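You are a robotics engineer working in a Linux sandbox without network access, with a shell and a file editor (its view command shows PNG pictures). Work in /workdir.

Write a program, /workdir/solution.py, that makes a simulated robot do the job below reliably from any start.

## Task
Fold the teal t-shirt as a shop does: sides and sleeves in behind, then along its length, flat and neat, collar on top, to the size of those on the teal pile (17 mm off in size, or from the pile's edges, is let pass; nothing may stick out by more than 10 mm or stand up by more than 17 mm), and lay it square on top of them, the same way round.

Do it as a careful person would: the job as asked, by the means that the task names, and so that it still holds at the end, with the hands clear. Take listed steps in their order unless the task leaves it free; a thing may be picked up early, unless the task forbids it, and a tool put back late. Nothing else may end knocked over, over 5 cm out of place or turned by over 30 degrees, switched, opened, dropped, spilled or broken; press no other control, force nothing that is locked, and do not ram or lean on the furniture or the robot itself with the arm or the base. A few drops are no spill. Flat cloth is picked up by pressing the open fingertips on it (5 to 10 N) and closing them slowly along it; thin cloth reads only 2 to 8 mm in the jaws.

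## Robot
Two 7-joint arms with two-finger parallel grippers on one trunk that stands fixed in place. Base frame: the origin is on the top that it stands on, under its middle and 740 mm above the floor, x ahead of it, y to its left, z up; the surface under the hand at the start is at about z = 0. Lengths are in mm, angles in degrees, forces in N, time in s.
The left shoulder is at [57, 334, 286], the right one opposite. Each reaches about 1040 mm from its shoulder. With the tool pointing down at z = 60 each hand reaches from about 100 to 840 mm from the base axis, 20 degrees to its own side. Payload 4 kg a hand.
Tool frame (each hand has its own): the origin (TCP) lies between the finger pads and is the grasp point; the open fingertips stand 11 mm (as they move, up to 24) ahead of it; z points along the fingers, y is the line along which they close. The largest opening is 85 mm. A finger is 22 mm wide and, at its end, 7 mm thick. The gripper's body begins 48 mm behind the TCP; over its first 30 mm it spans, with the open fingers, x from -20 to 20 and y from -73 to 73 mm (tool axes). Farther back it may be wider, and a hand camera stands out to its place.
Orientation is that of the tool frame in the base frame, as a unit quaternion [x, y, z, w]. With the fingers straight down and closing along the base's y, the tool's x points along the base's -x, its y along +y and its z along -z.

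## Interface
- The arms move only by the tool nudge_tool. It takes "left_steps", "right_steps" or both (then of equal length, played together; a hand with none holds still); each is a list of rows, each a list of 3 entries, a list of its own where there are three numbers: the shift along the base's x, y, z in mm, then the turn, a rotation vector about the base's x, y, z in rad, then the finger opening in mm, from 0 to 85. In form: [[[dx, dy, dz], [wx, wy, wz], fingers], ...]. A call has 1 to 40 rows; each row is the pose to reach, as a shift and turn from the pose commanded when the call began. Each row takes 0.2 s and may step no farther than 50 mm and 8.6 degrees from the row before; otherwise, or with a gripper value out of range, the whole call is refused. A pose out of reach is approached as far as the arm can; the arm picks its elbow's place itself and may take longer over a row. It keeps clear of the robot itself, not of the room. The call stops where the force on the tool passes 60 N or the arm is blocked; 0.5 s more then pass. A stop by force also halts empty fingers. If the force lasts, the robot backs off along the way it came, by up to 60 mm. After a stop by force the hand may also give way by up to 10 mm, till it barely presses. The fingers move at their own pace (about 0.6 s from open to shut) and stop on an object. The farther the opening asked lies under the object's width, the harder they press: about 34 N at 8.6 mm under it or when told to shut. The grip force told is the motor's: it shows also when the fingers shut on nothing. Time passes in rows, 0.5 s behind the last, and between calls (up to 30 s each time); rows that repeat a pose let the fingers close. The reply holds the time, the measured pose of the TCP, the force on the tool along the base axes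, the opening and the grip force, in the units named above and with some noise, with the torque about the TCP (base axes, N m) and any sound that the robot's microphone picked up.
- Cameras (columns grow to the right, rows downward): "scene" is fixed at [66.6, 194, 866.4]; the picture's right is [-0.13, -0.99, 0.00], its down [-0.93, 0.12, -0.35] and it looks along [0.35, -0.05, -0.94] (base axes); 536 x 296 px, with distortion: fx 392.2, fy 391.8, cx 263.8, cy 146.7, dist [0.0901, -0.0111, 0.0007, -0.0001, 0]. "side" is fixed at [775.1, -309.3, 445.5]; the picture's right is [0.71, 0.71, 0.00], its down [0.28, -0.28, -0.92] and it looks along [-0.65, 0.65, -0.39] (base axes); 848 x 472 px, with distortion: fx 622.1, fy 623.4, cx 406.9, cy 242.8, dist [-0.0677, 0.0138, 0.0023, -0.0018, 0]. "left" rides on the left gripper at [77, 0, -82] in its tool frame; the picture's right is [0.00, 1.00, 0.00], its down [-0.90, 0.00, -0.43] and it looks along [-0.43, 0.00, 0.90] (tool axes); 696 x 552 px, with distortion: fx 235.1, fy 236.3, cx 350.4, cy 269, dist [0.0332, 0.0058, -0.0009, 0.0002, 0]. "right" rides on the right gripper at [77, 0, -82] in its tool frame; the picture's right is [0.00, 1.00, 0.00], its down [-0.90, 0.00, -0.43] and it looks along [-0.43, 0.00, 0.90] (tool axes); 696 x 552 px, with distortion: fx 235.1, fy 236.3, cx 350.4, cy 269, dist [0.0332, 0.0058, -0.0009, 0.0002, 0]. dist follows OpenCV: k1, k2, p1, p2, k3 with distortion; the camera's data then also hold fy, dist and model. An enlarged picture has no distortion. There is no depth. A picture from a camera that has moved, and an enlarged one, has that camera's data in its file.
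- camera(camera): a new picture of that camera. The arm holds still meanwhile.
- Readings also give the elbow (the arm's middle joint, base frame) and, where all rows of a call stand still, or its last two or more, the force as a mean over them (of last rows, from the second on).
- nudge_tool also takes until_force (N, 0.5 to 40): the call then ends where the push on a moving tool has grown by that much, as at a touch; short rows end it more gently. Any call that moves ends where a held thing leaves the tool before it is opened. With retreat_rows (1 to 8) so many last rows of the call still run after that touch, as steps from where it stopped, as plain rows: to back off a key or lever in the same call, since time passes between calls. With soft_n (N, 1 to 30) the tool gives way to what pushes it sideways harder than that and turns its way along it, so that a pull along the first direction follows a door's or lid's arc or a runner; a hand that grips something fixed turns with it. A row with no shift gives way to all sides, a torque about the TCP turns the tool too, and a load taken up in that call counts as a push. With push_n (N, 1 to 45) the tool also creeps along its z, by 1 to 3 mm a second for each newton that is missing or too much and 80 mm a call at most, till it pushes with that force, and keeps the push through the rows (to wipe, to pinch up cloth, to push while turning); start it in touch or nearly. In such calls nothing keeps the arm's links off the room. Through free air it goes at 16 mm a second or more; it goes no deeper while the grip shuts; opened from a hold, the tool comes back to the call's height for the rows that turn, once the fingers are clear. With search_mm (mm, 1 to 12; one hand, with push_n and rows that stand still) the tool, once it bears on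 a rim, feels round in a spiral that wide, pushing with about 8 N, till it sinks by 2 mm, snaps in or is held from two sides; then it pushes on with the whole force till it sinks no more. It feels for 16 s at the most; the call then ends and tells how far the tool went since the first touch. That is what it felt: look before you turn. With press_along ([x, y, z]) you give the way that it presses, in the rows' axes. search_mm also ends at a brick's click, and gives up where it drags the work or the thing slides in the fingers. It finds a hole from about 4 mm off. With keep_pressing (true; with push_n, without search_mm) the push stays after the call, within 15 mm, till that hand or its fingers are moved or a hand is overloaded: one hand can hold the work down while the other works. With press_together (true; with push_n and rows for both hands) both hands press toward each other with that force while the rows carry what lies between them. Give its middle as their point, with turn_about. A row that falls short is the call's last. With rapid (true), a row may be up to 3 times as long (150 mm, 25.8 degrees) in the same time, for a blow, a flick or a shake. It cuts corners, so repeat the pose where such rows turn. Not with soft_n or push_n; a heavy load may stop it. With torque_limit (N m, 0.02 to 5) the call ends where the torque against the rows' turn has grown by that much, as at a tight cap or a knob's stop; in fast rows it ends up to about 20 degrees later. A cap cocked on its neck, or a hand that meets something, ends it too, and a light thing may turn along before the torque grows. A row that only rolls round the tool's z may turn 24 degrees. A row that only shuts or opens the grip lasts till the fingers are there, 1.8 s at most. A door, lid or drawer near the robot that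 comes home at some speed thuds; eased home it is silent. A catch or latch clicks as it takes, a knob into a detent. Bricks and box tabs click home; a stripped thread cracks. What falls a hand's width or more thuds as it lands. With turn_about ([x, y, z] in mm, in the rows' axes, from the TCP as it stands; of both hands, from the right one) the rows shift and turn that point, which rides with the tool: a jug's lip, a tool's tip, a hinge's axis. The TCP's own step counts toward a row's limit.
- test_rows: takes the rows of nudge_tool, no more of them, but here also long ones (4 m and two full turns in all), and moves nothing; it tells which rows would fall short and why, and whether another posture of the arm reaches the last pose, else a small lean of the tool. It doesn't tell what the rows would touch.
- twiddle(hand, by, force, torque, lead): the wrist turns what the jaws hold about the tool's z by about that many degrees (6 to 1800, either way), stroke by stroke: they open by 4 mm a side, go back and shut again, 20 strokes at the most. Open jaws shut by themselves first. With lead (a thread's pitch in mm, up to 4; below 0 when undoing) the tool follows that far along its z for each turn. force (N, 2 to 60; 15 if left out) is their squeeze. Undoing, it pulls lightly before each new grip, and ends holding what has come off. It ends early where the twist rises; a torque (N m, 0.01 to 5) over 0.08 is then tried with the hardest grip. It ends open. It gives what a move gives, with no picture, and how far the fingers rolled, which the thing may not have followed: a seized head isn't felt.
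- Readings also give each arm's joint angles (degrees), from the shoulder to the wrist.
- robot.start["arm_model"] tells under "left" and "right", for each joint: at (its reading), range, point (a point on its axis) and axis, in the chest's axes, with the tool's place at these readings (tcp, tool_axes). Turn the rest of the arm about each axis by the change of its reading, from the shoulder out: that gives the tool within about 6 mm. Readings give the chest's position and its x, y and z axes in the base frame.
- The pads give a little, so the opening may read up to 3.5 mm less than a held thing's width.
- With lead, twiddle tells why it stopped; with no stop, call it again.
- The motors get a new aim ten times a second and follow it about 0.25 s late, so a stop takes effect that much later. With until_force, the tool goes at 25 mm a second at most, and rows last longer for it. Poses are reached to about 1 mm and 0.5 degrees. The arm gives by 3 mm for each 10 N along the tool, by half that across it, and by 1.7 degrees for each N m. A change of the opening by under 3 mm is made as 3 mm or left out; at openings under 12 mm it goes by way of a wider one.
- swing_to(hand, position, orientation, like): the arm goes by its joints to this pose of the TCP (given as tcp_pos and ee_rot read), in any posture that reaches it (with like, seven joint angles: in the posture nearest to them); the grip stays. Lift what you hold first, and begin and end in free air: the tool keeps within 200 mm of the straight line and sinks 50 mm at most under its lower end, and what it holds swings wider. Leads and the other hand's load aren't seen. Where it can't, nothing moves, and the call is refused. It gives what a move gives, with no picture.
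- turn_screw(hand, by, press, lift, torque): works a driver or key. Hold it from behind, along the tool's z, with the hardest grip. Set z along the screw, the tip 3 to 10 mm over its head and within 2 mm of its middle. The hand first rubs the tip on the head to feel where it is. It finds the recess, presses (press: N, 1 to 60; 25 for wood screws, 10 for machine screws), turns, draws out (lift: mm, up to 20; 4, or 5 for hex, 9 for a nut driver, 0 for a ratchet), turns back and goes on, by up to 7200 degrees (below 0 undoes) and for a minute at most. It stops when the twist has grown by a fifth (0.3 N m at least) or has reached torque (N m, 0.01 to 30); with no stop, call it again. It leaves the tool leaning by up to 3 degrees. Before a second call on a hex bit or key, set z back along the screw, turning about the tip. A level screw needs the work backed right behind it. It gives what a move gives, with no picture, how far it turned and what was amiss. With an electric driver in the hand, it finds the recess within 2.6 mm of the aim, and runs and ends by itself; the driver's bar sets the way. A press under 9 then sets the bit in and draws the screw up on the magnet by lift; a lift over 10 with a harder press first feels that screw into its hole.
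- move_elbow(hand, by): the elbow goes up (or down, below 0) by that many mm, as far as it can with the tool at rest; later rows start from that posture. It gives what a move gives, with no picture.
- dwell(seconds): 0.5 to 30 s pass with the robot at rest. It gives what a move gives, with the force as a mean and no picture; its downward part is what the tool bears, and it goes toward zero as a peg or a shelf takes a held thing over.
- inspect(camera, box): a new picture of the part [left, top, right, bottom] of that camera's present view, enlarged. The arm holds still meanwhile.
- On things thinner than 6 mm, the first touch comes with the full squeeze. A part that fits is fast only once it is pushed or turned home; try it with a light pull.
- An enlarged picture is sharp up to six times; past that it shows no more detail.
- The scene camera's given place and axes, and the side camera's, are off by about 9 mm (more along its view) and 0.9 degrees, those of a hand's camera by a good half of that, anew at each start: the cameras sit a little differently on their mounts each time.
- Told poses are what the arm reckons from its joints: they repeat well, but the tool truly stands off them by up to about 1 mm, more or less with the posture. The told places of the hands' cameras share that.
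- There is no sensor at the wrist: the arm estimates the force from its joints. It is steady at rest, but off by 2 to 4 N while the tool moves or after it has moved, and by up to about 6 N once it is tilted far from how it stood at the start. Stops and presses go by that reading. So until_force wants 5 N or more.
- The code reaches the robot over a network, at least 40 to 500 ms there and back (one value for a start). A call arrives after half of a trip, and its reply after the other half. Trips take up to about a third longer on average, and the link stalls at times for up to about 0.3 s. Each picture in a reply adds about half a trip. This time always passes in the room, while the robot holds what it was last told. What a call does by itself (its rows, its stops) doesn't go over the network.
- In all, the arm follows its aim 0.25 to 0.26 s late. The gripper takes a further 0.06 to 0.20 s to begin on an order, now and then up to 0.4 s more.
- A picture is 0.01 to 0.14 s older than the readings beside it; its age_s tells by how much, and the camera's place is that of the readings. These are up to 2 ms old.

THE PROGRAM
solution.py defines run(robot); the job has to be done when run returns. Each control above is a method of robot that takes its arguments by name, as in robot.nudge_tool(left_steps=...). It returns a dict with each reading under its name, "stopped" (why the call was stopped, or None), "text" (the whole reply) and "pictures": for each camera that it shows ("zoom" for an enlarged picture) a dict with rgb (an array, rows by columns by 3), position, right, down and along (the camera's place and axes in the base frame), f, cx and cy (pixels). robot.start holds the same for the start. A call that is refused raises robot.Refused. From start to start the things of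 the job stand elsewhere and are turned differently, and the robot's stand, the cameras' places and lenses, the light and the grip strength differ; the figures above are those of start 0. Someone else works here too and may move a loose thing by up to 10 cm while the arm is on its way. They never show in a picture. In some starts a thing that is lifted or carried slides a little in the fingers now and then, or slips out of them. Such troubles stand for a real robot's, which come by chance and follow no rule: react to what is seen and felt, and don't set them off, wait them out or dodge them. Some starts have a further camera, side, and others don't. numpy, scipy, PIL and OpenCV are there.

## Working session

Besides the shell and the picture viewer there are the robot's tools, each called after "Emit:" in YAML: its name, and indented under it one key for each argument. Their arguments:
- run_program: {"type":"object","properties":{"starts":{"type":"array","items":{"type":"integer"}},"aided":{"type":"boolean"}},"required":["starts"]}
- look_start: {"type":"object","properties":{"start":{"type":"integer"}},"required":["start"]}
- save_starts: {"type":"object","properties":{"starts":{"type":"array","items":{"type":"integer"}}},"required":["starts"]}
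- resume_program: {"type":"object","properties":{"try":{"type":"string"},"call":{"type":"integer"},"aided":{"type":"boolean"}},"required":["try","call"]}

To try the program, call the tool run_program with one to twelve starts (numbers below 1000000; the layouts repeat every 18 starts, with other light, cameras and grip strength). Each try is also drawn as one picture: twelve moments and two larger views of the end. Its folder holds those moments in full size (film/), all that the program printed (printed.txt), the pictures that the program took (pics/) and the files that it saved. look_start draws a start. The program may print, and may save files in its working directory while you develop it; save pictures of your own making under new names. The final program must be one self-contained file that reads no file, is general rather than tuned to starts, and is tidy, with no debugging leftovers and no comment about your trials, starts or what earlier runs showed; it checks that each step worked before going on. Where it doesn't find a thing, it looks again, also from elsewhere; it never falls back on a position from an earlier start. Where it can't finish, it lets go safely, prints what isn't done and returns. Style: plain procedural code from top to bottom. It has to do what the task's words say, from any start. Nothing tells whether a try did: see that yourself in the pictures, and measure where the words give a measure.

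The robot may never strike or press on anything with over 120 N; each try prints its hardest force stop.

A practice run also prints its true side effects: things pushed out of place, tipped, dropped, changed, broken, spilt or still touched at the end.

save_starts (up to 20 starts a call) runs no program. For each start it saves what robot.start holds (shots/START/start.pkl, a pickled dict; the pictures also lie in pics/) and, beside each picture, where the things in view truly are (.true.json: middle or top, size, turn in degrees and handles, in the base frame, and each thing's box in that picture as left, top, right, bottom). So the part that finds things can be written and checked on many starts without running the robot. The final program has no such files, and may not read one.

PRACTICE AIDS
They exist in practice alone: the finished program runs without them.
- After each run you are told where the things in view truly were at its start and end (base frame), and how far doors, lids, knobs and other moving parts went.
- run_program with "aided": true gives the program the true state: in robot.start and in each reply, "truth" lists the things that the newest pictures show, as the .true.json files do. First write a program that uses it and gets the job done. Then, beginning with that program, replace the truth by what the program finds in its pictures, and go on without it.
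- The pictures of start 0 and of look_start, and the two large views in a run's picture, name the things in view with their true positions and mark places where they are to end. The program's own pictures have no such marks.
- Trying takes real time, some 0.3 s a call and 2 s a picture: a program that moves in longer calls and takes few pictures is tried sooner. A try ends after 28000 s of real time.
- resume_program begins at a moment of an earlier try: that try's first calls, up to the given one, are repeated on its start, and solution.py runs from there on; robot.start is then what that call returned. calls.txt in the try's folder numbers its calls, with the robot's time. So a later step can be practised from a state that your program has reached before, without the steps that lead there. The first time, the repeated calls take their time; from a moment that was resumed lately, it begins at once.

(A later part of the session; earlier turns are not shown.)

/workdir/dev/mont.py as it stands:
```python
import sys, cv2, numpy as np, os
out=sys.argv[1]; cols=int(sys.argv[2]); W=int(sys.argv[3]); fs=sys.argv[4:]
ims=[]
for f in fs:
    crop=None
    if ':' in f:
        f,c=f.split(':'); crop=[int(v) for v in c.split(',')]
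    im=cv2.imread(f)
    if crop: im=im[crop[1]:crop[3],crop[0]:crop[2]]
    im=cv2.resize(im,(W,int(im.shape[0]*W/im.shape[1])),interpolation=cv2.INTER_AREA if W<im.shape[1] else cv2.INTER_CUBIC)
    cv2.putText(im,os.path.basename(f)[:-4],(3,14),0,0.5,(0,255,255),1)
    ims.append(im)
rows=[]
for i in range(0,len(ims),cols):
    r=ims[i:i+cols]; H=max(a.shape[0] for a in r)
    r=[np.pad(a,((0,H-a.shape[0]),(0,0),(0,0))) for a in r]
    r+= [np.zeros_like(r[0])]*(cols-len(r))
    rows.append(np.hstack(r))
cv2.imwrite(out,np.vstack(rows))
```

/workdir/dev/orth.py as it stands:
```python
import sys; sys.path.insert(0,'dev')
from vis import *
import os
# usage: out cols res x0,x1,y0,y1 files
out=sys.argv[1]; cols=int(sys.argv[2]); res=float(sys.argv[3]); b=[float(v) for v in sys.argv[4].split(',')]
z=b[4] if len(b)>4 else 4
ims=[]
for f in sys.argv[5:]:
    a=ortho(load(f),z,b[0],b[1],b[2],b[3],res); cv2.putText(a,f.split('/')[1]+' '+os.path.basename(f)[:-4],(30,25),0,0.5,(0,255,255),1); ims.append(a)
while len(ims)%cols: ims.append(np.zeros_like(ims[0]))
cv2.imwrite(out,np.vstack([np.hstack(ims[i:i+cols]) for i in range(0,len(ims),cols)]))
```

Emit:
run_program:
  starts: [0,7,9,13,11,16]
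  aided: true

```text
start 0: the program ran to its end; ended at 82 s after 59 calls; force stops 2, the hardest at 80 N; side effects: none; picture: runs/004_start0/film.png
truly, at the start (base frame, mm): teal t-shirt middle [371.0, 119.0, 2.0], its own corners (two of the hem, then the upper outer ends) [[597.0, -55.0, 2.0], [608.0, 278.0, 2.0], [264.0, 375.0, 3.0], [248.0, -129.0, 3.0]], the middle of its top edge [168.0, 126.0, 2.0], 100% lying open; folded teal t-shirt middle [419.0, -300.0, 31.0], turned 110.0 degrees; folded teal t-shirt middle [406.0, -299.0, 10.0], turned 107.0 degrees
truly, at the end (base frame, mm): teal t-shirt middle [333.0, -216.0, 43.0], its own corners (two of the hem, then the upper outer ends) [[270.0, -131.0, 10.0], [278.0, -182.0, 5.0], [309.0, -220.0, 74.0], [254.0, -231.0, 1.0]], the middle of its top edge [270.0, -168.0, 43.0], 25% lying open; folded teal t-shirt middle [419.0, -300.0, 31.0], turned 110.0 degrees; folded teal t-shirt middle [406.0, -299.0, 10.0], turned 107.0 degrees
 -310.3, 184.0] F[0.2, 1.0, 1.9] gap 30.0/0 
{'name': 'teal t-shirt', 'centre': [409.0, 145.0, 5.0], 'corners': [[624.0, 3.0, 7.0], [632.0, 260.0, 1.0], [296.0, 363.0, 2.0], [248.0, 51.0, 1.0]], 'top_z': 27.0, 'own_corners': [[630.0, 47.0, 2.0], [632.0, 260.0, 1.0], [286.0, 355.0, 1.0], [300.0, 163.0, 2.0]], 'lies_open': 0.7, 'neck': [240.0, 172.0, 22.0]} 747.8606858253479
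t=50.4 | l [398.8, 172.7, 20.5] F[-4.1, 0.4, 5.2] gap 42.0/0 | r [398.5, -9.0, 17.1] F[-2.7, 0.9, 3.6] gap 42.0/0 stopped in row 16 (left hand): the force on the tool passed its limit at 60 N (the readings are from after the stop); the commanded pose is now the measured one
{'left': [0.0, 0.0, 0.0], 'right': [0.0, 0.0, 0.0]}
t=61.9 | l [399.1, 172.9, 18.8] F[-5.7, -0.6, 9.4] gap 19.2/26 | r [395.1, -10.9, 23.5] F[-5.1, -0.8, 12.4] gap 0.0/24 
t=64.6 | l [393.8, 175.1, 154.8] F[-3.9, 0.9, -0.8] gap 1.6/11 | r [393.7, 33.2, 151.6] F[-0.1, 1.9, -1.1] gap 0.0/24 
{'left': [-1.0, 1.0, -2.0], 'right': [4.0, -1.0, -4.0]}
t=67.3 | l [393.7, 174.5, 314.0] F[-2.7, 0.5, -2.2] gap 1.6/10 | r [393.6, 32.8, 311.7] F[-0.6, 1.9, 0.6] gap 0.0/24 
{'left': [-1.0, -0.0, -2.0], 'right': [4.0, -2.0, -4.0]}
t=71.6 | l [246.9, -284.2, 263.9] F[-2.8, 1.4, -1.8] gap 1.6/11 | r [298.6, -417.8, 261.2] F[-1.3, 0.4, 1.6] gap 0.0/25 
{'left': [-0.0, 0.0, -3.0], 'right': [3.0, -1.0, -4.0]}
t=75.6 | l [502.4, -191.6, 85.0] F[-3.8, -0.9, -1.9] gap 1.6/11 | r [555.7, -325.5, 82.6] F[-0.1, 1.4, 0.5] gap 0.0/24 
{'left': [-1.0, -0.0, -2.0], 'right': [4.0, -2.0, -4.0]}
t=78.7 | l [450.6, -170.4, 223.6] F[-3.2, 1.1, 0.1] gap 27.6/0 | r [528.8, -374.0, 221.0] F[-0.9, 1.1, 1.1] gap 28.0/0 
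{'left': [-0.0, 1.0, -3.0], 'right': [5.0, -1.0, -5.0]}
t=81.5 | l [429.2, 100.3, 321.4] F[-0.8, 0.8, -0.5] gap 85.2/0 | r [422.7, -242.0, 349.5] F[-0.1, 1.0, 0.3] gap 85.2/0 
[{'name': 'teal t-shirt', 'centre': [333.0, -216.0, 43.0], 'corners': [[358.0, -300.0, 59.0], [493.0, -194.0, 53.0], [317.0, -96.0, 13.0], [221.0, -252.0, 26.0]], 'top_z': 91.0, 'own_corners': [[270.0, -131.0, 10.0], [278.0, -182.0, 5.0], [309.0, -220.0, 74.0], [254.0, -231.0, 1.0]], 'lies_open': 0.25, 'neck': [270.0, -168.0, 43.0]}, {'name': 'folded teal t-shirt', 'centre': [419.0, -300.0, 31.0], 'size': [189.0, 229.0, 21.0], 'yaw': 110.0, 'tilt': 0, 'foot_top_z': [21.0, 42.0]}, {'name': 'folded teal t-shirt', 'centre': [406.0, -299.0, 10.0], 'size': [189.0, 229.0, 21.0], 'yaw': 107.0, 'tilt': 0, 'foot_top_z': [-2.0, 22.0]}]
wall 1798169460.1362422 1241.2411115169525

start 7: the program ran to its end; ended at 87 s after 59 calls; force stops 1, the hardest at 62 N; side effects: none; picture: runs/004_start7/film.png
truly, at the start (base frame, mm): teal t-shirt middle [352.0, 103.0, 2.0], its own corners (two of the hem, then the upper outer ends) [[584.0, -63.0, 2.0], [583.0, 270.0, 2.0], [236.0, 354.0, 3.0], [238.0, -150.0, 3.0]], the middle of its top edge [149.0, 102.0, 2.0], 100% lying open; folded teal t-shirt middle [321.0, -362.0, 31.0], turned 61.0 degrees; folded teal t-shirt middle [318.0, -355.0, 10.0], turned 58.0 degrees
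truly, at the end (base frame, mm): teal t-shirt middle [345.0, 127.0, 7.0], its own corners (two of the hem, then the upper outer ends) [[564.0, 51.0, 2.0], [572.0, 256.0, 3.0], [239.0, 343.0, 1.0], [247.0, 128.0, 1.0]], the middle of its top edge [149.0, 93.0, 2.0], 74% lying open; folded teal t-shirt middle [321.0, -362.0, 31.0], turned 61.0 degrees; folded teal t-shirt middle [318.0, -355.0, 10.0], turned 58.0 degrees
[1.8, -1.0, -0.7] gap 29.9/0 | r [175.7, 196.7, 164.0] F[0.2, -1.3, -1.4] gap 29.9/0 
t=54.7 | l [428.3, 67.3, 401.7] F[-0.4, -0.7, -1.3] gap 29.9/0 | r [329.8, -300.6, 294.4] F[-0.1, -0.9, -0.8] gap 29.9/0 
{'name': 'teal t-shirt', 'centre': [345.0, 126.0, 7.0], 'corners': [[565.0, 0.0, 5.0], [570.0, 256.0, 3.0], [239.0, 342.0, 1.0], [158.0, 25.0, 15.0]], 'top_z': 33.0, 'own_corners': [[564.0, 51.0, 2.0], [570.0, 256.0, 3.0], [239.0, 342.0, 1.0], [247.0, 128.0, 1.0]], 'lies_open': 0.74, 'neck': [149.0, 93.0, 2.0]} 830.4391088485718
t=60.5 | l [371.3, 139.0, 36.6] F[-0.2, 0.0, 0.1] gap 40.0/0 | r [373.1, -0.4, 48.2] F[-0.2, -1.7, 1.4] gap 40.0/0 
{'left': [-2.0, -19.0, 7.0], 'right': [-1.0, -20.0, 20.0]}
t=63.3 | l [371.6, 139.0, 28.1] F[-1.3, -0.2, 8.7] gap 0.0/23 | r [373.1, -0.6, 37.1] F[0.4, -0.3, -0.1] gap 0.0/24 
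t=66.1 | l [372.6, 158.6, 151.8] F[0.3, 0.1, -1.2] gap 0.0/23 | r [373.6, 18.7, 155.4] F[0.0, -1.3, -0.1] gap 0.0/23 
{'left': [-1.0, -0.0, -5.0], 'right': [-0.0, -0.0, -0.0]}
t=68.6 | l [372.9, 159.1, 312.5] F[0.3, 0.7, 0.2] gap 0.0/23 | r [373.9, 18.3, 315.6] F[0.1, -1.5, -1.0] gap 0.0/24 
{'left': [-0.0, 0.0, -4.0], 'right': [0.0, -0.0, 0.0]}
t=74.0 | l [219.2, -222.4, 287.1] F[1.1, -0.9, -1.4] gap 0.0/23 | r [152.1, -345.7, 306.0] F[0.7, -1.9, 0.3] gap 0.0/23 
{'left': [-1.0, -0.0, 21.0], 'right': [0.0, -1.0, 40.0]}
t=78.1 | l [394.4, -318.1, 188.6] F[0.7, 0.3, -1.8] gap 0.0/24 | r [338.8, -449.0, 193.0] F[-1.2, -0.2, -0.2] gap 0.0/24 
{'left': [-64.0, 36.0, 102.0], 'right': [-52.0, 29.0, 107.0]}
t=81.3 | l [394.7, -317.7, 194.3] F[1.6, -1.3, -1.9] gap 28.1/0 | r [345.5, -452.0, 213.5] F[-0.9, -0.2, -2.1] gap 28.1/0 
{'left': [-44.0, -16.0, -32.0], 'right': [10.0, 37.0, -12.0]}
t=85.4 | l [385.7, 82.4, 290.7] F[0.2, -1.3, -0.1] gap 85.3/0 | r [331.3, -265.3, 342.4] F[0.0, -1.6, -1.6] gap 85.3/0 
[{'name': 'teal t-shirt', 'centre': [345.0, 127.0, 7.0], 'corners': [[565.0, -1.0, 5.0], [572.0, 256.0, 3.0], [239.0, 343.0, 1.0], [158.0, 25.0, 15.0]], 'top_z': 33.0, 'own_corners': [[564.0, 51.0, 2.0], [572.0, 256.0, 3.0], [239.0, 343.0, 1.0], [247.0, 128.0, 1.0]], 'lies_open': 0.74, 'neck': [149.0, 93.0, 2.0]}, {'name': 'folded teal t-shirt', 'centre': [321.0, -362.0, 31.0], 'size': [189.0, 229.0, 21.0], 'yaw': 61.0, 'tilt': 0, 'foot_top_z': [21.0, 42.0]}, {'name': 'folded teal t-shirt', 'centre': [318.0, -355.0, 10.0], 'size': [189.0, 229.0, 21.0], 'yaw': 58.0, 'tilt': 0, 'foot_top_z': [-2.0, 22.0]}]
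wall 1798169192.9023602 973.8361027240753

start 9: the program ran to its end; ended at 72 s after 59 calls; force stops 2, the hardest at 91 N; side effects: none; picture: runs/004_start9/film.png
truly, at the start (base frame, mm): teal t-shirt middle [299.0, 94.0, 2.0], its own corners (two of the hem, then the upper outer ends) [[538.0, -62.0, 2.0], [522.0, 271.0, 2.0], [173.0, 340.0, 3.0], [196.0, -164.0, 3.0]], the middle of its top edge [96.0, 84.0, 2.0], 100% lying open; folded teal t-shirt middle [338.0, -391.0, 31.0], turned 95.0 degrees; folded teal t-shirt middle [325.0, -388.0, 10.0], turned 93.0 degrees
truly, at the end (base frame, mm): teal t-shirt middle [269.0, -288.0, 39.0], its own corners (two of the hem, then the upper outer ends) [[189.0, -219.0, 3.0], [223.0, -240.0, 5.0], [230.0, -274.0, 44.0], [174.0, -384.0, 1.0]], the middle of its top edge [190.0, -271.0, 53.0], 30% lying open; folded teal t-shirt middle [338.0, -391.0, 31.0], turned 95.0 degrees; folded teal t-shirt middle [325.0, -388.0, 10.0], turned 93.0 degrees
39.9/0 | r [332.8, -340.2, 233.7] F[1.4, 0.9, -1.5] gap 39.9/0 
{'name': 'teal t-shirt', 'centre': [315.0, 114.0, 6.0], 'corners': [[157.0, -43.0, 6.0], [557.0, 73.0, 7.0], [524.0, 263.0, 3.0], [177.0, 310.0, 2.0]], 'top_z': 36.0, 'own_corners': [[541.0, 111.0, 2.0], [524.0, 263.0, 3.0], [177.0, 310.0, 2.0], [204.0, 108.0, 1.0]], 'lies_open': 0.72, 'neck': [125.0, 48.0, 2.0]} 750.5047535896301
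t=50.4 | l [325.6, 107.7, 19.0] F[-1.5, 0.6, 4.6] gap 52.5/0 | r [333.4, -49.3, 25.9] F[0.1, -0.6, 5.3] gap 51.9/0 stopped in row 16 (left hand): the force on the tool passed its limit at 60 N (the readings are from after the stop); the commanded pose is now the measured one
{'left': [0.0, 0.0, 0.0], 'right': [0.0, 0.0, 0.0]}
t=53.0 | l [324.4, 107.9, 23.4] F[-4.2, 3.0, 14.2] gap 13.2/26 | r [333.7, -48.5, 24.5] F[-0.3, 0.3, 8.0] gap 0.0/31 
t=56.6 | l [318.1, 150.7, 152.5] F[-3.1, -0.9, 0.7] gap 2.1/8 | r [324.0, 8.2, 153.1] F[2.4, -0.8, 1.0] gap 0.0/31 
{'left': [1.0, 0.0, -4.0], 'right': [-0.0, -2.0, -2.0]}
t=58.4 | l [318.1, 151.0, 312.2] F[-2.0, -2.0, -1.4] gap 2.1/8 | r [323.7, 8.4, 314.0] F[0.7, -0.6, 0.2] gap 0.0/31 
{'left': [1.0, 1.0, -4.0], 'right': [-1.0, -2.0, -2.0]}
t=62.8 | l [176.4, -331.3, 273.6] F[-0.6, -0.8, 0.8] gap 2.1/7 | r [187.7, -473.6, 263.9] F[1.3, -1.0, 1.0] gap 0.0/32 
{'left': [0.0, 0.0, 7.0], 'right': [-1.0, -2.0, -2.0]}
t=66.7 | l [447.7, -307.8, 94.4] F[-2.5, -1.2, 0.1] gap 2.1/8 | r [460.2, -450.5, 84.9] F[0.0, -1.3, 1.9] gap 0.0/32 
{'left': [0.0, 0.0, 7.0], 'right': [-0.0, -3.0, -1.0]}
t=69.7 | l [402.9, -274.3, 233.6] F[1.5, -2.1, 0.8] gap 27.9/0 | r [421.7, -489.2, 223.5] F[0.9, 0.0, 0.4] gap 27.9/0 
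{'left': [1.0, 1.0, 7.0], 'right': [1.0, -1.0, -2.0]}
t=72.0 | l [430.0, 100.8, 331.4] F[-0.7, -2.3, 0.9] gap 85.2/0 | r [337.7, -332.3, 353.0] F[0.7, -0.3, 1.0] gap 85.2/0 
[{'name': 'teal t-shirt', 'centre': [269.0, -288.0, 39.0], 'corners': [[193.0, -415.0, 3.0], [433.0, -315.0, 49.0], [268.0, -155.0, 4.0], [162.0, -205.0, 2.0]], 'top_z': 93.0, 'own_corners': [[189.0, -219.0, 3.0], [223.0, -240.0, 5.0], [230.0, -274.0, 44.0], [174.0, -384.0, 1.0]], 'lies_open': 0.3, 'neck': [190.0, -271.0, 53.0]}, {'name': 'folded teal t-shirt', 'centre': [338.0, -391.0, 31.0], 'size': [189.0, 229.0, 21.0], 'yaw': 95.0, 'tilt': 0, 'foot_top_z': [21.0, 42.0]}, {'name': 'folded teal t-shirt', 'centre': [325.0, -388.0, 10.0], 'size': [189.0, 229.0, 21.0], 'yaw': 93.0, 'tilt': 0, 'foot_top_z': [-2.0, 22.0]}]
wall 1798169338.7760804 1116.7090029716492

start 13: the program ran to its end; ended at 113 s after 59 calls; force stops 0; side effects: none; picture: runs/004_start13/film.png
truly, at the start (base frame, mm): teal t-shirt middle [361.0, 96.0, 2.0], its own corners (two of the hem, then the upper outer ends) [[607.0, -47.0, 2.0], [576.0, 284.0, 2.0], [223.0, 336.0, 3.0], [271.0, -166.0, 3.0]], the middle of its top edge [159.0, 77.0, 2.0], 100% lying open; folded teal t-shirt middle [328.0, -420.0, 31.0], turned 91.0 degrees; folded teal t-shirt middle [317.0, -412.0, 10.0], turned 89.0 degrees
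truly, at the end (base frame, mm): teal t-shirt middle [344.0, -410.0, 47.0], its own corners (two of the hem, then the upper outer ends) [[254.0, -488.0, 52.0], [254.0, -299.0, 2.0], [256.0, -336.0, 50.0], [282.0, -422.0, 47.0]], the middle of its top edge [229.0, -426.0, 43.0], 36% lying open; folded teal t-shirt middle [328.0, -420.0, 31.0], turned 91.0 degrees; folded teal t-shirt middle [317.0, -412.0, 10.0], turned 89.0 degrees
8.8] F[-1.3, -0.2, -0.4] gap 29.9/0 | r [180.0, 195.0, 141.6] F[2.7, 0.7, 0.8] gap 30.4/0 
t=66.1 | l [427.9, 102.1, 388.6] F[0.3, -0.2, 0.2] gap 29.9/0 | r [329.1, -279.5, 271.3] F[0.4, 0.7, 1.5] gap 30.4/0 
{'name': 'teal t-shirt', 'centre': [364.0, 92.0, 5.0], 'corners': [[191.0, -38.0, 12.0], [602.0, 12.0, 3.0], [563.0, 246.0, 2.0], [174.0, 173.0, 16.0]], 'top_z': 23.0, 'own_corners': [[598.0, 57.0, 2.0], [566.0, 234.0, 2.0], [248.0, 75.0, 5.0], [247.0, 107.0, 1.0]], 'lies_open': 0.65, 'neck': [169.0, 55.0, 2.0]} 1213.936111688614
t=72.7 | l [375.1, 156.6, 26.5] F[0.2, 2.4, 5.1] gap 40.3/0 | r [390.0, 13.2, 28.5] F[1.0, 0.4, 5.4] gap 40.3/1 
{'left': [-2.0, 1.0, -3.0], 'right': [-1.0, 1.0, -1.0]}
t=80.7 | l [375.5, 156.5, 27.4] F[-1.9, 1.7, 9.4] gap 3.6/10 | r [390.9, 13.0, 30.1] F[1.8, 0.6, 8.1] gap 4.7/22 
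t=84.0 | l [376.7, 156.9, 153.6] F[0.3, 0.3, -1.2] gap 3.6/9 | r [389.6, 10.6, 154.2] F[1.2, 2.3, 1.1] gap 4.7/22 
{'left': [-0.0, 0.0, -3.0], 'right': [-1.0, -0.0, -2.0]}
t=86.9 | l [376.3, 156.8, 313.5] F[-0.8, 0.2, -1.4] gap 3.6/10 | r [389.8, 10.8, 313.7] F[0.1, 0.6, 0.5] gap 4.7/22 
{'left': [-1.0, 0.0, -3.0], 'right': [-1.0, -0.0, -3.0]}
t=95.0 | l [170.4, -348.1, 263.3] F[-1.1, 0.6, -0.3] gap 3.6/10 | r [171.8, -495.7, 264.1] F[2.2, 1.2, 1.0] gap 4.7/21 
{'left': [-0.0, -0.0, -3.0], 'right': [-1.0, -2.0, -2.0]}
t=100.6 | l [442.0, -343.6, 85.2] F[0.0, 0.2, -0.1] gap 3.6/10 | r [444.5, -490.6, 84.6] F[1.9, -0.2, 1.4] gap 4.7/22 
{'left': [-1.0, -1.0, -2.0], 'right': [-1.0, -1.0, -2.0]}
t=106.0 | l [399.2, -307.3, 225.2] F[-1.3, 0.5, 0.7] gap 28.3/0 | r [402.3, -528.1, 224.1] F[0.8, -0.5, 0.3] gap 27.6/0 
{'left': [-1.0, -1.0, -1.0], 'right': [-2.0, -1.0, -2.0]}
t=109.7 | l [430.3, 99.5, 322.0] F[-0.5, 0.6, 0.2] gap 85.3/0 | r [326.9, -361.0, 351.8] F[1.5, -0.6, -0.2] gap 85.3/0 
[{'name': 'teal t-shirt', 'centre': [344.0, -410.0, 47.0], 'corners': [[264.0, -544.0, 47.0], [447.0, -517.0, 57.0], [436.0, -305.0, 45.0], [269.0, -271.0, 12.0]], 'top_z': 74.0, 'own_corners': [[254.0, -488.0, 52.0], [254.0, -299.0, 2.0], [256.0, -336.0, 50.0], [282.0, -422.0, 47.0]], 'lies_open': 0.36, 'neck': [229.0, -426.0, 43.0]}, {'name': 'folded teal t-shirt', 'centre': [328.0, -420.0, 31.0], 'size': [189.0, 229.0, 21.0], 'yaw': 91.0, 'tilt': 0, 'foot_top_z': [21.0, 42.0]}, {'name': 'folded teal t-shirt', 'centre': [317.0, -412.0, 10.0], 'size': [189.0, 229.0, 21.0], 'yaw': 89.0, 'tilt': 0, 'foot_top_z': [-2.0, 22.0]}]
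wall 1798170044.297645 1825.2102591991425

start 11: the program ran to its end; ended at 79 s after 59 calls; force stops 2, the hardest at 111 N; side effects: none; picture: runs/004_start11/film.png
truly, at the start (base frame, mm): teal t-shirt middle [370.0, 96.0, 2.0], its own corners (two of the hem, then the upper outer ends) [[611.0, -57.0, 2.0], [592.0, 276.0, 2.0], [241.0, 342.0, 3.0], [270.0, -162.0, 3.0]], the middle of its top edge [167.0, 85.0, 2.0], 100% lying open; folded teal t-shirt middle [342.0, -350.0, 31.0], turned 94.0 degrees; folded teal t-shirt middle [328.0, -345.0, 10.0], turned 91.0 degrees
truly, at the end (base frame, mm): teal t-shirt middle [273.0, -245.0, 39.0], its own corners (two of the hem, then the upper outer ends) [[311.0, -170.0, 10.0], [253.0, -219.0, 20.0], [270.0, -243.0, 66.0], [116.0, -268.0, 4.0]], the middle of its top edge [206.0, -196.0, 22.0], 27% lying open; folded teal t-shirt middle [342.0, -350.0, 31.0], turned 94.0 degrees; folded teal t-shirt middle [328.0, -345.0, 10.0], turned 91.0 degrees
ners': [[192.0, -17.0, 1.0], [599.0, -6.0, 5.0], [591.0, 213.0, 3.0], [240.0, 304.0, 2.0]], 'top_z': 30.0, 'own_corners': [[594.0, 50.0, 2.0], [589.0, 202.0, 2.0], [232.0, 294.0, 2.0], [251.0, 116.0, 1.0]], 'lies_open': 0.74, 'neck': [170.0, 93.0, 2.0]} 878.6955080032349
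t=53.8 | l [394.2, 175.6, 19.9] F[-2.9, 2.5, 5.5] gap 42.5/0 | r [408.0, 27.0, 19.8] F[-1.5, -0.8, 4.0] gap 42.5/0 stopped in row 16 (left hand): the force on the tool passed its limit at 111 N (the readings are from after the stop); the commanded pose is now the measured one
{'left': [0.0, 0.0, 0.0], 'right': [0.0, 0.0, 0.0]}
t=60.9 | l [392.4, 177.5, 24.3] F[-3.8, 1.7, 10.9] gap 10.4/22 | r [406.0, 28.0, 25.4] F[0.0, -1.0, 3.5] gap 0.0/26 stopped in row 3 (right hand): the held thing left the tool; the commanded pose is now the measured one
t=64.2 | l [388.9, 153.0, 153.7] F[-0.6, -0.4, -1.5] gap 2.2/6 | r [396.3, 11.7, 153.2] F[-0.2, 0.6, -1.7] gap 0.0/26 
{'left': [0.0, -1.0, -3.0], 'right': [-0.0, -2.0, -2.0]}
t=66.1 | l [389.2, 152.7, 313.4] F[-0.5, 1.5, -1.6] gap 2.2/6 | r [396.0, 12.1, 313.8] F[-0.3, -0.9, -1.5] gap 0.0/27 
{'left': [1.0, -1.0, -3.0], 'right': [-1.0, -1.0, -2.0]}
t=70.3 | l [181.4, -288.6, 263.7] F[-2.4, 0.8, 1.6] gap 2.2/6 | r [189.8, -429.6, 263.4] F[-0.7, 0.5, -0.3] gap 0.0/27 
{'left': [0.0, -1.0, -3.0], 'right': [-1.0, -2.0, -2.0]}
t=74.2 | l [453.1, -269.9, 84.9] F[-1.7, 2.1, 0.0] gap 2.2/6 | r [462.8, -410.3, 83.8] F[-1.5, -0.1, -0.7] gap 0.0/27 
{'left': [0.0, -1.0, -2.0], 'right': [-1.0, -1.0, -2.0]}
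t=76.5 | l [408.5, -234.6, 224.5] F[-0.8, 0.3, 0.3] gap 28.1/0 | r [421.8, -450.2, 223.7] F[-0.2, 1.3, -1.4] gap 28.1/0 
{'left': [0.0, 0.0, -2.0], 'right': [-1.0, -1.0, -2.0]}
t=78.6 | l [429.8, 99.9, 322.1] F[-1.1, -0.4, -0.6] gap 85.3/0 | r [341.2, -291.5, 351.8] F[0.8, -0.2, -1.4] gap 85.3/0 
[{'name': 'teal t-shirt', 'centre': [273.0, -245.0, 39.0], 'corners': [[190.0, -327.0, 18.0], [439.0, -269.0, 59.0], [340.0, -167.0, 3.0], [111.0, -273.0, 25.0]], 'top_z': 90.0, 'own_corners': [[311.0, -170.0, 10.0], [253.0, -219.0, 20.0], [270.0, -243.0, 66.0], [116.0, -268.0, 4.0]], 'lies_open': 0.27, 'neck': [206.0, -196.0, 22.0]}, {'name': 'folded teal t-shirt', 'centre': [342.0, -350.0, 31.0], 'size': [189.0, 229.0, 21.0], 'yaw': 94.0, 'tilt': 0, 'foot_top_z': [21.0, 42.0]}, {'name': 'folded teal t-shirt', 'centre': [328.0, -345.0, 10.0], 'size': [189.0, 229.0, 21.0], 'yaw': 91.0, 'tilt': 0, 'foot_top_z': [-2.0, 22.0]}]
wall 1798169501.6071908 1283.1238486766815

start 16: the program ran to its end; ended at 84 s after 59 calls; force stops 1, the hardest at 76 N; side effects: none; picture: runs/004_start16/film.png
truly, at the start (base frame, mm): teal t-shirt middle [381.0, 65.0, 2.0], its own corners (two of the hem, then the upper outer ends) [[619.0, -93.0, 2.0], [606.0, 240.0, 2.0], [256.0, 312.0, 3.0], [276.0, -192.0, 3.0]], the middle of its top edge [178.0, 57.0, 2.0], 100% lying open; folded teal t-shirt middle [337.0, -411.0, 31.0], turned 95.0 degrees; folded teal t-shirt middle [323.0, -407.0, 10.0], turned 92.0 degrees
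truly, at the end (base frame, mm): teal t-shirt middle [326.0, -362.0, 39.0], its own corners (two of the hem, then the upper outer ends) [[404.0, -522.0, 2.0], [269.0, -329.0, 43.0], [218.0, -238.0, 2.0], [221.0, -517.0, 6.0]], the middle of its top edge [190.0, -300.0, 35.0], 45% lying open; folded teal t-shirt middle [337.0, -411.0, 31.0], turned 95.0 degrees; folded teal t-shirt middle [323.0, -407.0, 10.0], turned 92.0 degrees
p 22.0/0 | r [203.6, 170.0, 140.7] F[0.7, -0.2, -1.4] gap 22.0/0 
t=53.8 | l [429.6, 53.0, 389.4] F[-2.1, -1.5, -1.4] gap 22.0/0 | r [330.7, -281.6, 270.1] F[-1.4, 0.2, -1.2] gap 22.0/0 
{'name': 'teal t-shirt', 'centre': [341.0, 99.0, 9.0], 'corners': [[461.0, -106.0, 4.0], [590.0, 193.0, 2.0], [240.0, 269.0, 2.0], [154.0, 33.0, 2.0]], 'top_z': 47.0, 'own_corners': [[461.0, -106.0, 4.0], [590.0, 193.0, 2.0], [233.0, 258.0, 1.0], [189.0, 86.0, 13.0]], 'lies_open': 0.66, 'neck': [165.0, 89.0, 2.0]} 879.1105406284332
t=58.5 | l [400.5, 116.7, 27.9] F[-2.6, -0.4, 6.6] gap 31.9/0 | r [407.1, -18.5, 27.0] F[-0.2, 2.3, 4.8] gap 31.9/0 
{'left': [-0.0, -4.0, -2.0], 'right': [1.0, -1.0, -2.0]}
t=61.2 | l [401.2, 116.7, 28.7] F[-1.8, -1.0, 8.5] gap 3.5/22 | r [407.9, -17.6, 27.6] F[0.3, 1.1, 10.0] gap 3.5/22 
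t=64.1 | l [400.1, 121.5, 152.3] F[-1.3, -2.1, -2.0] gap 3.5/22 | r [404.4, -20.4, 150.4] F[-0.5, 0.5, -0.6] gap 3.3/22 
{'left': [-0.0, 0.0, -4.0], 'right': [-2.0, -2.0, -5.0]}
t=66.2 | l [399.6, 121.5, 312.6] F[-2.0, -1.1, -3.0] gap 3.5/22 | r [404.4, -21.1, 310.8] F[0.7, 2.2, -0.1] gap 3.3/22 
{'left': [-1.0, 0.0, -4.0], 'right': [-2.0, -2.0, -5.0]}
t=71.9 | l [174.1, -352.0, 281.6] F[-1.6, -2.0, -1.0] gap 3.5/22 | r [185.5, -493.5, 260.4] F[-1.0, 0.8, -0.8] gap 3.3/22 
{'left': [-1.0, -0.0, 15.0], 'right': [-2.0, -2.0, -5.0]}
t=76.2 | l [445.0, -327.8, 102.6] F[-1.7, -0.1, -1.6] gap 3.5/22 | r [457.9, -470.1, 81.9] F[-1.2, 0.7, -1.5] gap 3.3/22 
{'left': [-2.0, 0.0, 16.0], 'right': [-2.0, -2.0, -4.0]}
t=80.1 | l [400.4, -294.2, 242.0] F[-1.4, -0.4, -1.9] gap 28.4/0 | r [418.2, -510.2, 220.7] F[-1.0, -0.3, -1.8] gap 28.4/0 
{'left': [-1.0, 1.0, 16.0], 'right': [-2.0, -2.0, -5.0]}
t=83.0 | l [428.5, 100.3, 339.9] F[0.0, -0.8, -1.7] gap 84.7/0 | r [335.6, -352.6, 349.3] F[0.0, 0.8, -1.0] gap 85.1/0 
[{'name': 'teal t-shirt', 'centre': [326.0, -362.0, 39.0], 'corners': [[221.0, -517.0, 6.0], [457.0, -513.0, 40.0], [394.0, -253.0, 12.0], [222.0, -227.0, 2.0]], 'top_z': 83.0, 'own_corners': [[404.0, -522.0, 2.0], [269.0, -329.0, 43.0], [218.0, -238.0, 2.0], [221.0, -517.0, 6.0]], 'lies_open': 0.45, 'neck': [190.0, -300.0, 35.0]}, {'name': 'folded teal t-shirt', 'centre': [337.0, -411.0, 31.0], 'size': [189.0, 229.0, 21.0], 'yaw': 95.0, 'tilt': 0, 'foot_top_z': [21.0, 42.0]}, {'name': 'folded teal t-shirt', 'centre': [323.0, -407.0, 10.0], 'size': [189.0, 229.0, 21.0], 'yaw': 92.0, 'tilt': 0, 'foot_top_z': [-2.0, 22.0]}]
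wall 1798169468.652311 1247.7487576007843
```

```bash
cd /workdir; grep -v "^{'name\|^\[{" runs/004_start0/printed.txt | sed 's/ F\[[^]]*\]//g' | cut -c1-170 | head -36; echo; grep -v "^{'name\|^\[{" runs/004_start13/printed.txt | sed 's/ F\[[^]]*\]//g' | cut -c1-170 | sed -n '3,32p' | grep "^t="; ls runs/004_start13/pics | grep png | tr '\n' ' '
```

```text
wall 1798168218.8951316
{'gap': 30, 'taut': 4, 'tilt': 35, 'extra': 25, 'top': 180, 'g3': 40, 'lt': 25, 'rt': 10, 'path': 0, 'step': 30}
t=2.9 | l [449.6, 250.1, 274.1] gap 30.0/0 | r [330.0, -150.4, 224.2] gap 30.0/0 
t=6.7 | l [579.2, 13.0, 25.8] gap 30.0/0 | r [197.4, 26.4, 25.7] gap 30.0/0 
{'left': [-0.0, -0.0, 1.0], 'right': [-0.0, 1.0, 1.0]}
t=8.5 | l [580.3, 12.6, 26.2] gap 3.6/34 | r [198.1, 26.8, 26.4] gap 3.6/34 
75.7637984752655
t=10.9 | l [584.9, 179.0, 199.8] gap 3.2/34 | r [200.6, 189.9, 201.3] gap 3.6/34 
{'left': [-2.0, 1.0, -4.0], 'right': [-0.0, -1.0, -3.0]}
t=13.9 | l [581.3, 47.4, 81.7] gap 3.2/34 | r [196.6, 58.0, 84.3] gap 3.2/34 
{'left': [-1.0, 1.0, -4.0], 'right': [0.0, -2.0, -2.0]}
t=15.5 | l [579.4, -0.2, 50.0] gap 3.2/34 | r [195.4, 27.7, 62.2] gap 3.2/34 
{'left': [-1.0, 25.0, 20.0], 'right': [1.0, 41.0, 33.0]}
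t=17.8 | l [578.7, -14.4, 72.6] gap 22.0/0 | r [195.8, 16.7, 83.1] gap 22.4/0 
t=19.1 | l [559.5, 1.6, 103.7] gap 30.0/0 | r [206.7, 2.3, 91.6] gap 30.4/0 
t=21.4 | l [625.9, 27.3, 17.7] gap 32.8/0 | r [152.2, 207.3, 17.8] gap 32.8/0 stopped in row 6 (left hand): the force on the tool passed its limit at 80 N (the readings a
{'left': [0.0, 0.0, 0.0], 'right': [0.0, 0.0, 0.0]}
t=28.3 | l [625.4, 30.7, 25.6] gap 0.0/27 | r [157.6, 207.7, 22.4] gap 0.0/28 
614.8384256362915
t=29.3 | l [625.7, 31.5, 26.6] gap 0.0/27 | r [157.6, 207.9, 22.5] gap 0.0/27 stopped in row 1 (left hand): the held thing left the tool; the commanded pose is now the me
{'left': [0.0, 0.0, 0.0], 'right': [0.0, 0.0, 0.0]}
t=34.0 | l [585.7, 159.9, 85.1] gap 0.0/28 | r [200.1, 173.2, 85.4] gap 0.0/28 
{'left': [-0.0, -0.0, -1.0], 'right': [-0.0, 0.0, -1.0]}
t=40.7 | l [587.7, 203.0, 40.3] gap 0.0/28 | r [201.2, 208.6, 48.2] gap 0.0/27 
{'left': [-0.0, -13.0, 11.0], 'right': [-1.0, -20.0, 19.0]}
t=41.9 | l [587.7, 215.7, 60.6] gap 22.0/0 | r [201.2, 208.6, 53.1] gap 22.0/0 
t=46.2 | l [428.9, 83.0, 310.3] gap 30.0/0 | r [328.6, -310.3, 184.0] gap 30.0/0 
t=50.4 | l [398.8, 172.7, 20.5] gap 42.0/0 | r [398.5, -9.0, 17.1] gap 42.0/0 stopped in row 16 (left hand): the force on the tool passed its limit at 60 N (the readings 
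{'left': [0.0, 0.0, 0.0], 'right': [0.0, 0.0, 0.0]}
t=61.9 | l [399.1, 172.9, 18.8] gap 19.2/26 | r [395.1, -10.9, 23.5] gap 0.0/24 
t=64.6 | l [393.8, 175.1, 154.8] gap 1.6/11 | r [393.7, 33.2, 151.6] gap 0.0/24 
{'left': [-1.0, 1.0, -2.0], 'right': [4.0, -1.0, -4.0]}
t=67.3 | l [393.7, 174.5, 314.0] gap 1.6/10 | r [393.6, 32.8, 311.7] gap 0.0/24 
{'left': [-1.0, -0.0, -2.0], 'right': [4.0, -2.0, -4.0]}
t=71.6 | l [246.9, -284.2, 263.9] gap 1.6/11 | r [298.6, -417.8, 261.2] gap 0.0/25 
{'left': [-0.0, 0.0, -3.0], 'right': [3.0, -1.0, -4.0]}

t=3.0 | l [450.2, 250.7, 274.2] gap 29.9/0 | r [329.7, -149.6, 224.1] gap 29.9/0 
t=7.2 | l [581.0, 17.6, 26.3] gap 29.9/0 | r [200.9, -17.3, 25.8] gap 29.9/0 
t=18.3 | l [582.0, 17.6, 26.9] gap 5.7/4 | r [201.3, -16.0, 26.4] gap 5.7/4 
t=21.1 | l [563.9, 183.7, 199.9] gap 3.1/33 | r [184.2, 145.0, 202.0] gap 3.6/33 
t=25.8 | l [576.1, 58.6, 84.5] gap 3.1/33 | r [196.0, 20.8, 86.7] gap 3.6/32 
t=29.0 | l [582.8, -12.9, 30.4] gap 3.1/33 | r [202.5, -50.0, 31.9] gap 3.6/33 
t=32.2 | l [584.4, -30.8, 139.9] gap 29.9/0 | r [204.2, -68.2, 142.7] gap 30.4/0 
t=34.9 | l [428.8, 103.0, 389.7] gap 29.9/0 | r [329.0, -281.9, 272.2] gap 30.4/0 
t=41.2 | l [563.6, 198.8, 25.9] gap 30.4/0 | r [182.9, 162.1, 25.5] gap 30.4/0 
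t=48.1 | l [564.2, 198.3, 26.9] gap 2.3/33 | r [183.5, 161.7, 26.4] gap 4.4/6 
t=50.7 | l [577.5, 34.8, 199.5] gap 2.3/32 | r [198.3, -2.3, 201.7] gap 3.9/5 
t=55.4 | l [565.0, 158.6, 84.1] gap 2.1/33 | r [186.9, 123.0, 86.1] gap 3.9/5 
t=58.6 | l [561.3, 212.9, 29.1] gap 2.1/33 | r [181.3, 176.3, 30.7] gap 4.4/5 
t=61.9 | l [559.0, 232.9, 138.8] gap 29.9/0 | r [180.0, 195.0, 141.6] gap 30.4/0 
t=66.1 | l [427.9, 102.1, 388.6] gap 29.9/0 | r [329.1, -279.5, 271.3] gap 30.4/0 
t=72.7 | l [375.1, 156.6, 26.5] gap 40.3/0 | r [390.0, 13.2, 28.5] gap 40.3/1 
t=80.7 | l [375.5, 156.5, 27.4] gap 3.6/10 | r [390.9, 13.0, 30.1] gap 4.7/22 
t=84.0 | l [376.7, 156.9, 153.6] gap 3.6/9 | r [389.6, 10.6, 154.2] gap 4.7/22 
000_left.png 000_right.png 000_scene.png 000_side.png 007_left.png 008_side.png 009_scene.png 011_left.png 012_side.png 015_left.png 019_left.png 020_side.png 021_scene.png 026_left.png 027_side.png 028_scene.png 030_left.png 031_side.png 034_left.png 038_left.png 039_side.png 040_scene.png 042_side.png 046_side.png 047_left.png 049_side.png 052_side.png 053_left.png 054_right.png 055_scene.png 058_side.png 059_scene.png 061_side.png 062_left.png 064_right.png 065_scene.png 069_side.png 070_left.png 071_right.png 072_scene.png 
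```

```bash
cd /workdir; L=""; for s in 13 0 7; do P=runs/004_start$s/pics; L="$L $(ls $P/*_side.png | sed -n '2,7p')"; done; python3 dev/mont.py dev/m.png 3 600 $L
```

```text
(no output)
```

View /workdir/dev/m.png

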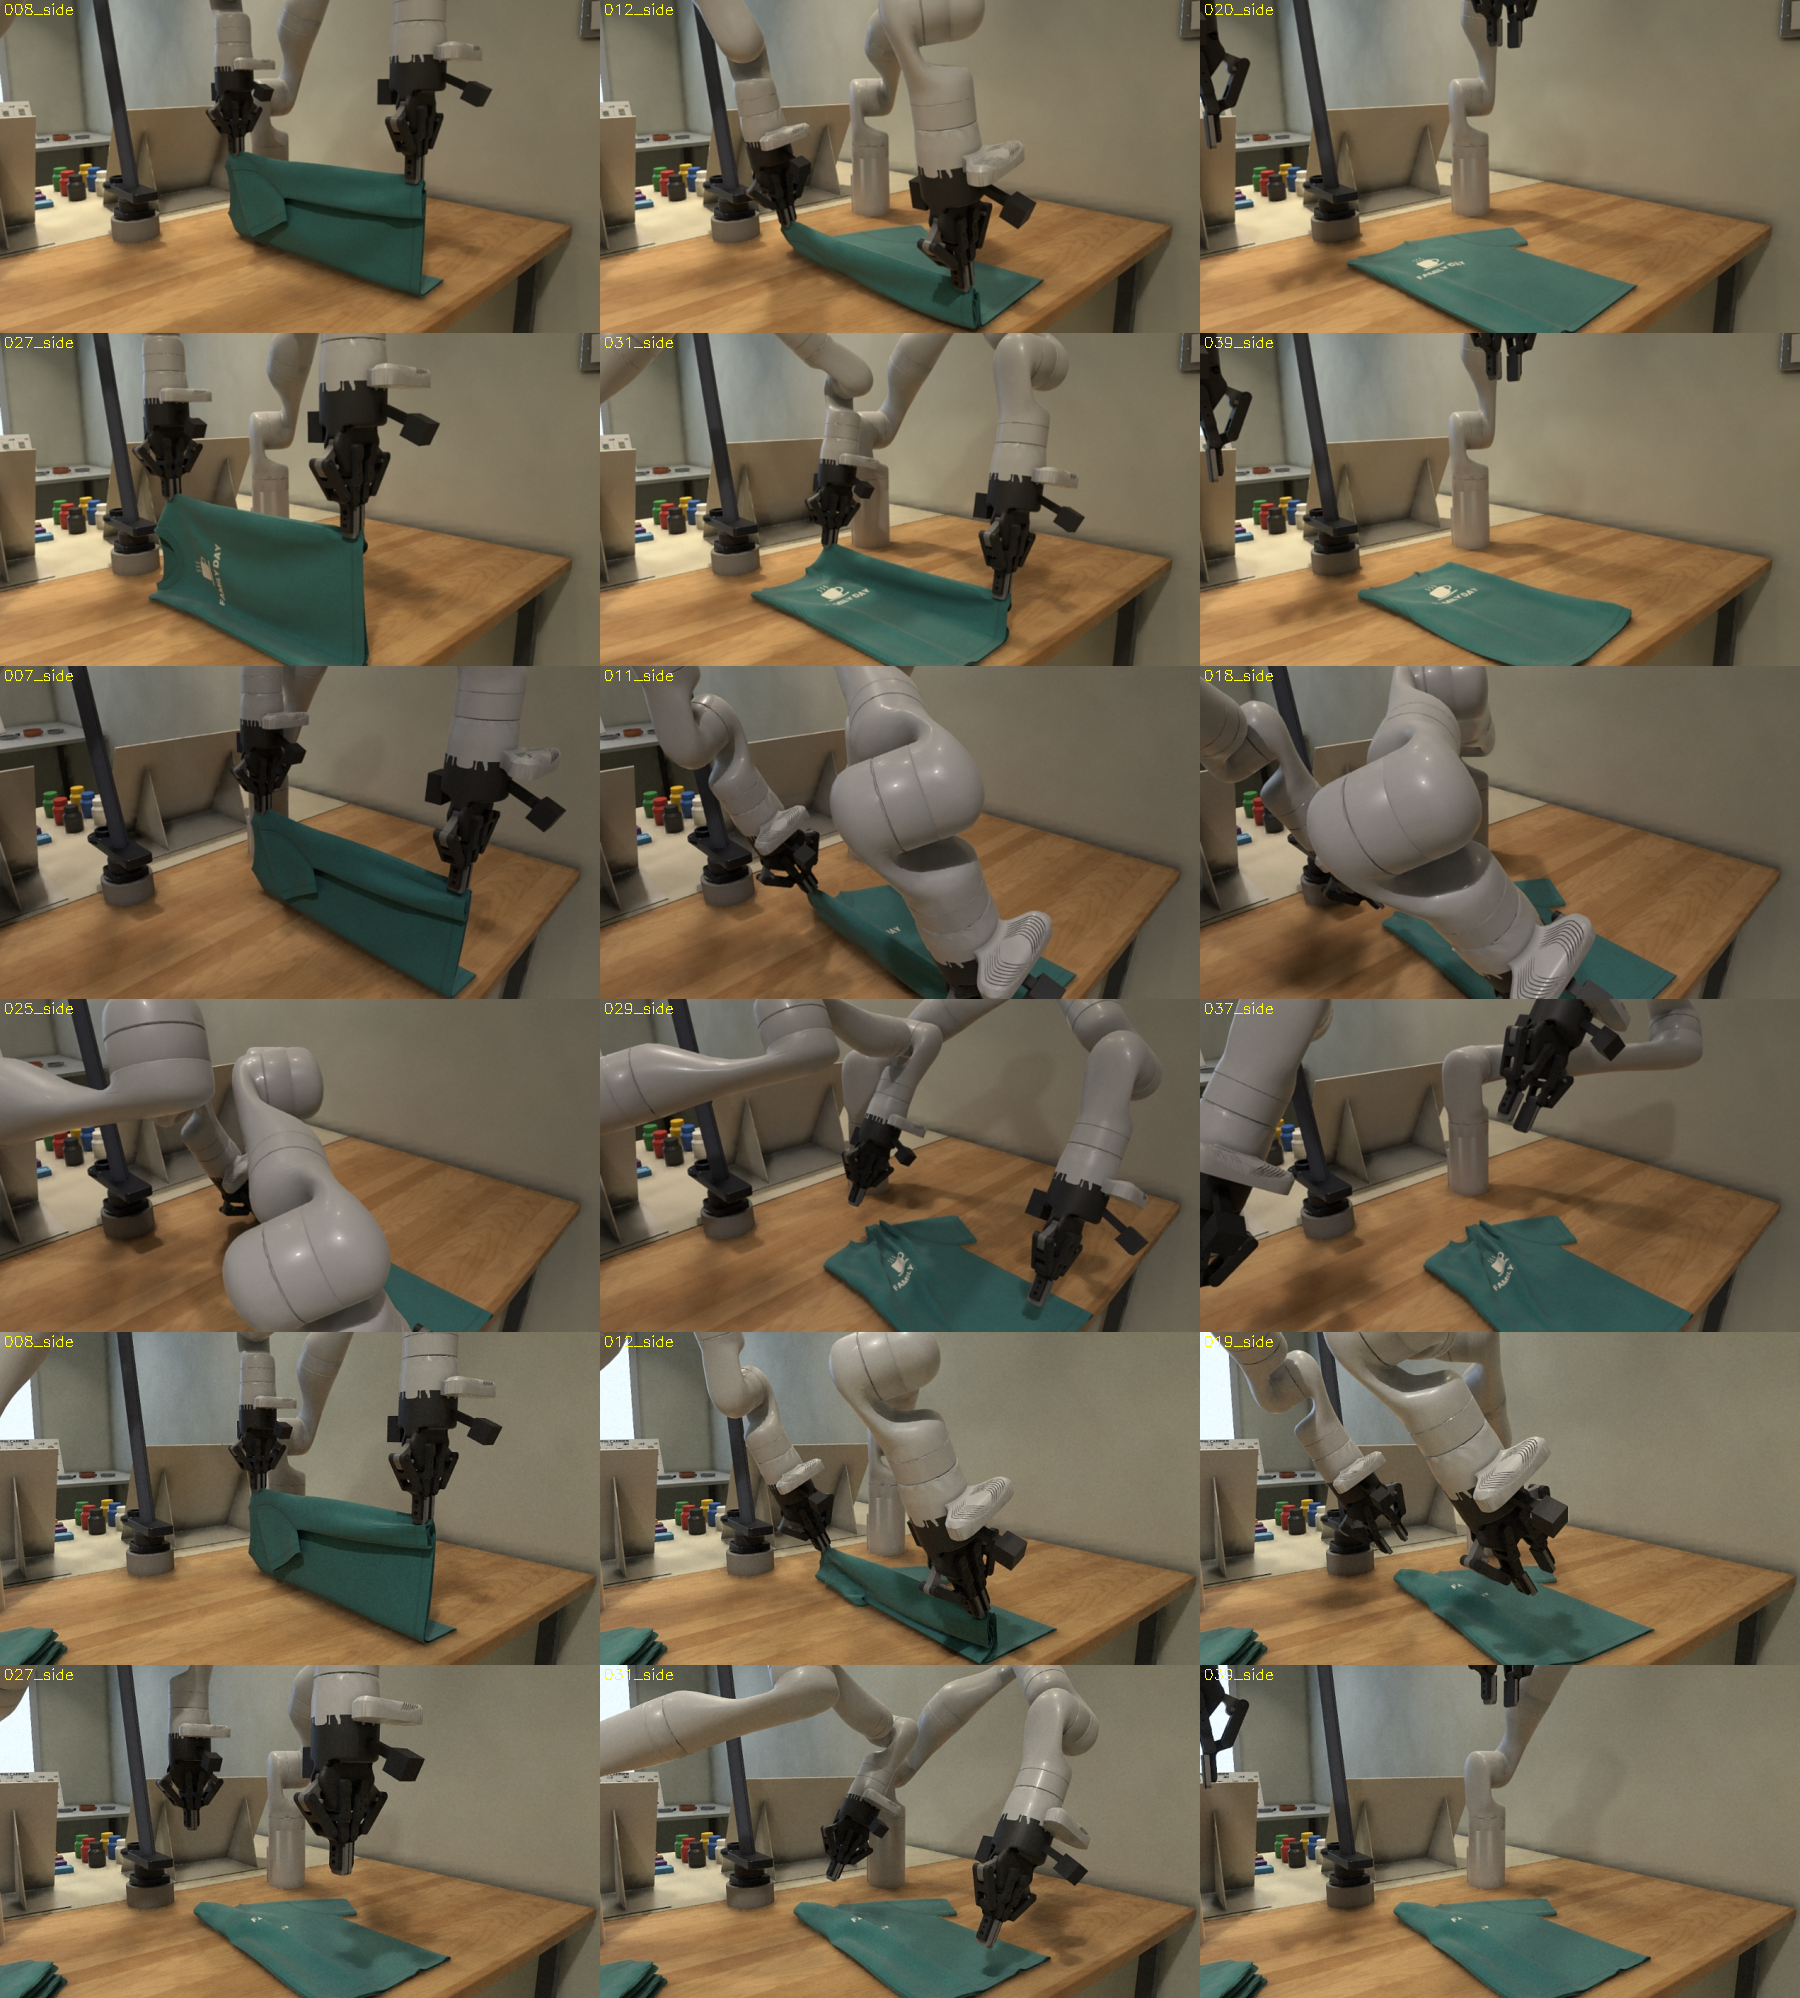

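```bash
cd /workdir; P=runs/004_start13/pics; python3 dev/orth.py dev/m1.png 2 1 120,650,-150,400 $P/019_left.png $P/038_left.png;  python3 dev/mont.py dev/m2.png 3 520 $P/046_side.png $P/049_side.png $P/052_side.png $P/058_side.png $P/061_side.png $P/069_side.png $P/047_left.png $P/053_left.png $P/071_right.png;  python3 dev/mont.py dev/m.png 1 1500 dev/m1.png dev/m2.png
```

```text
(no output)
```

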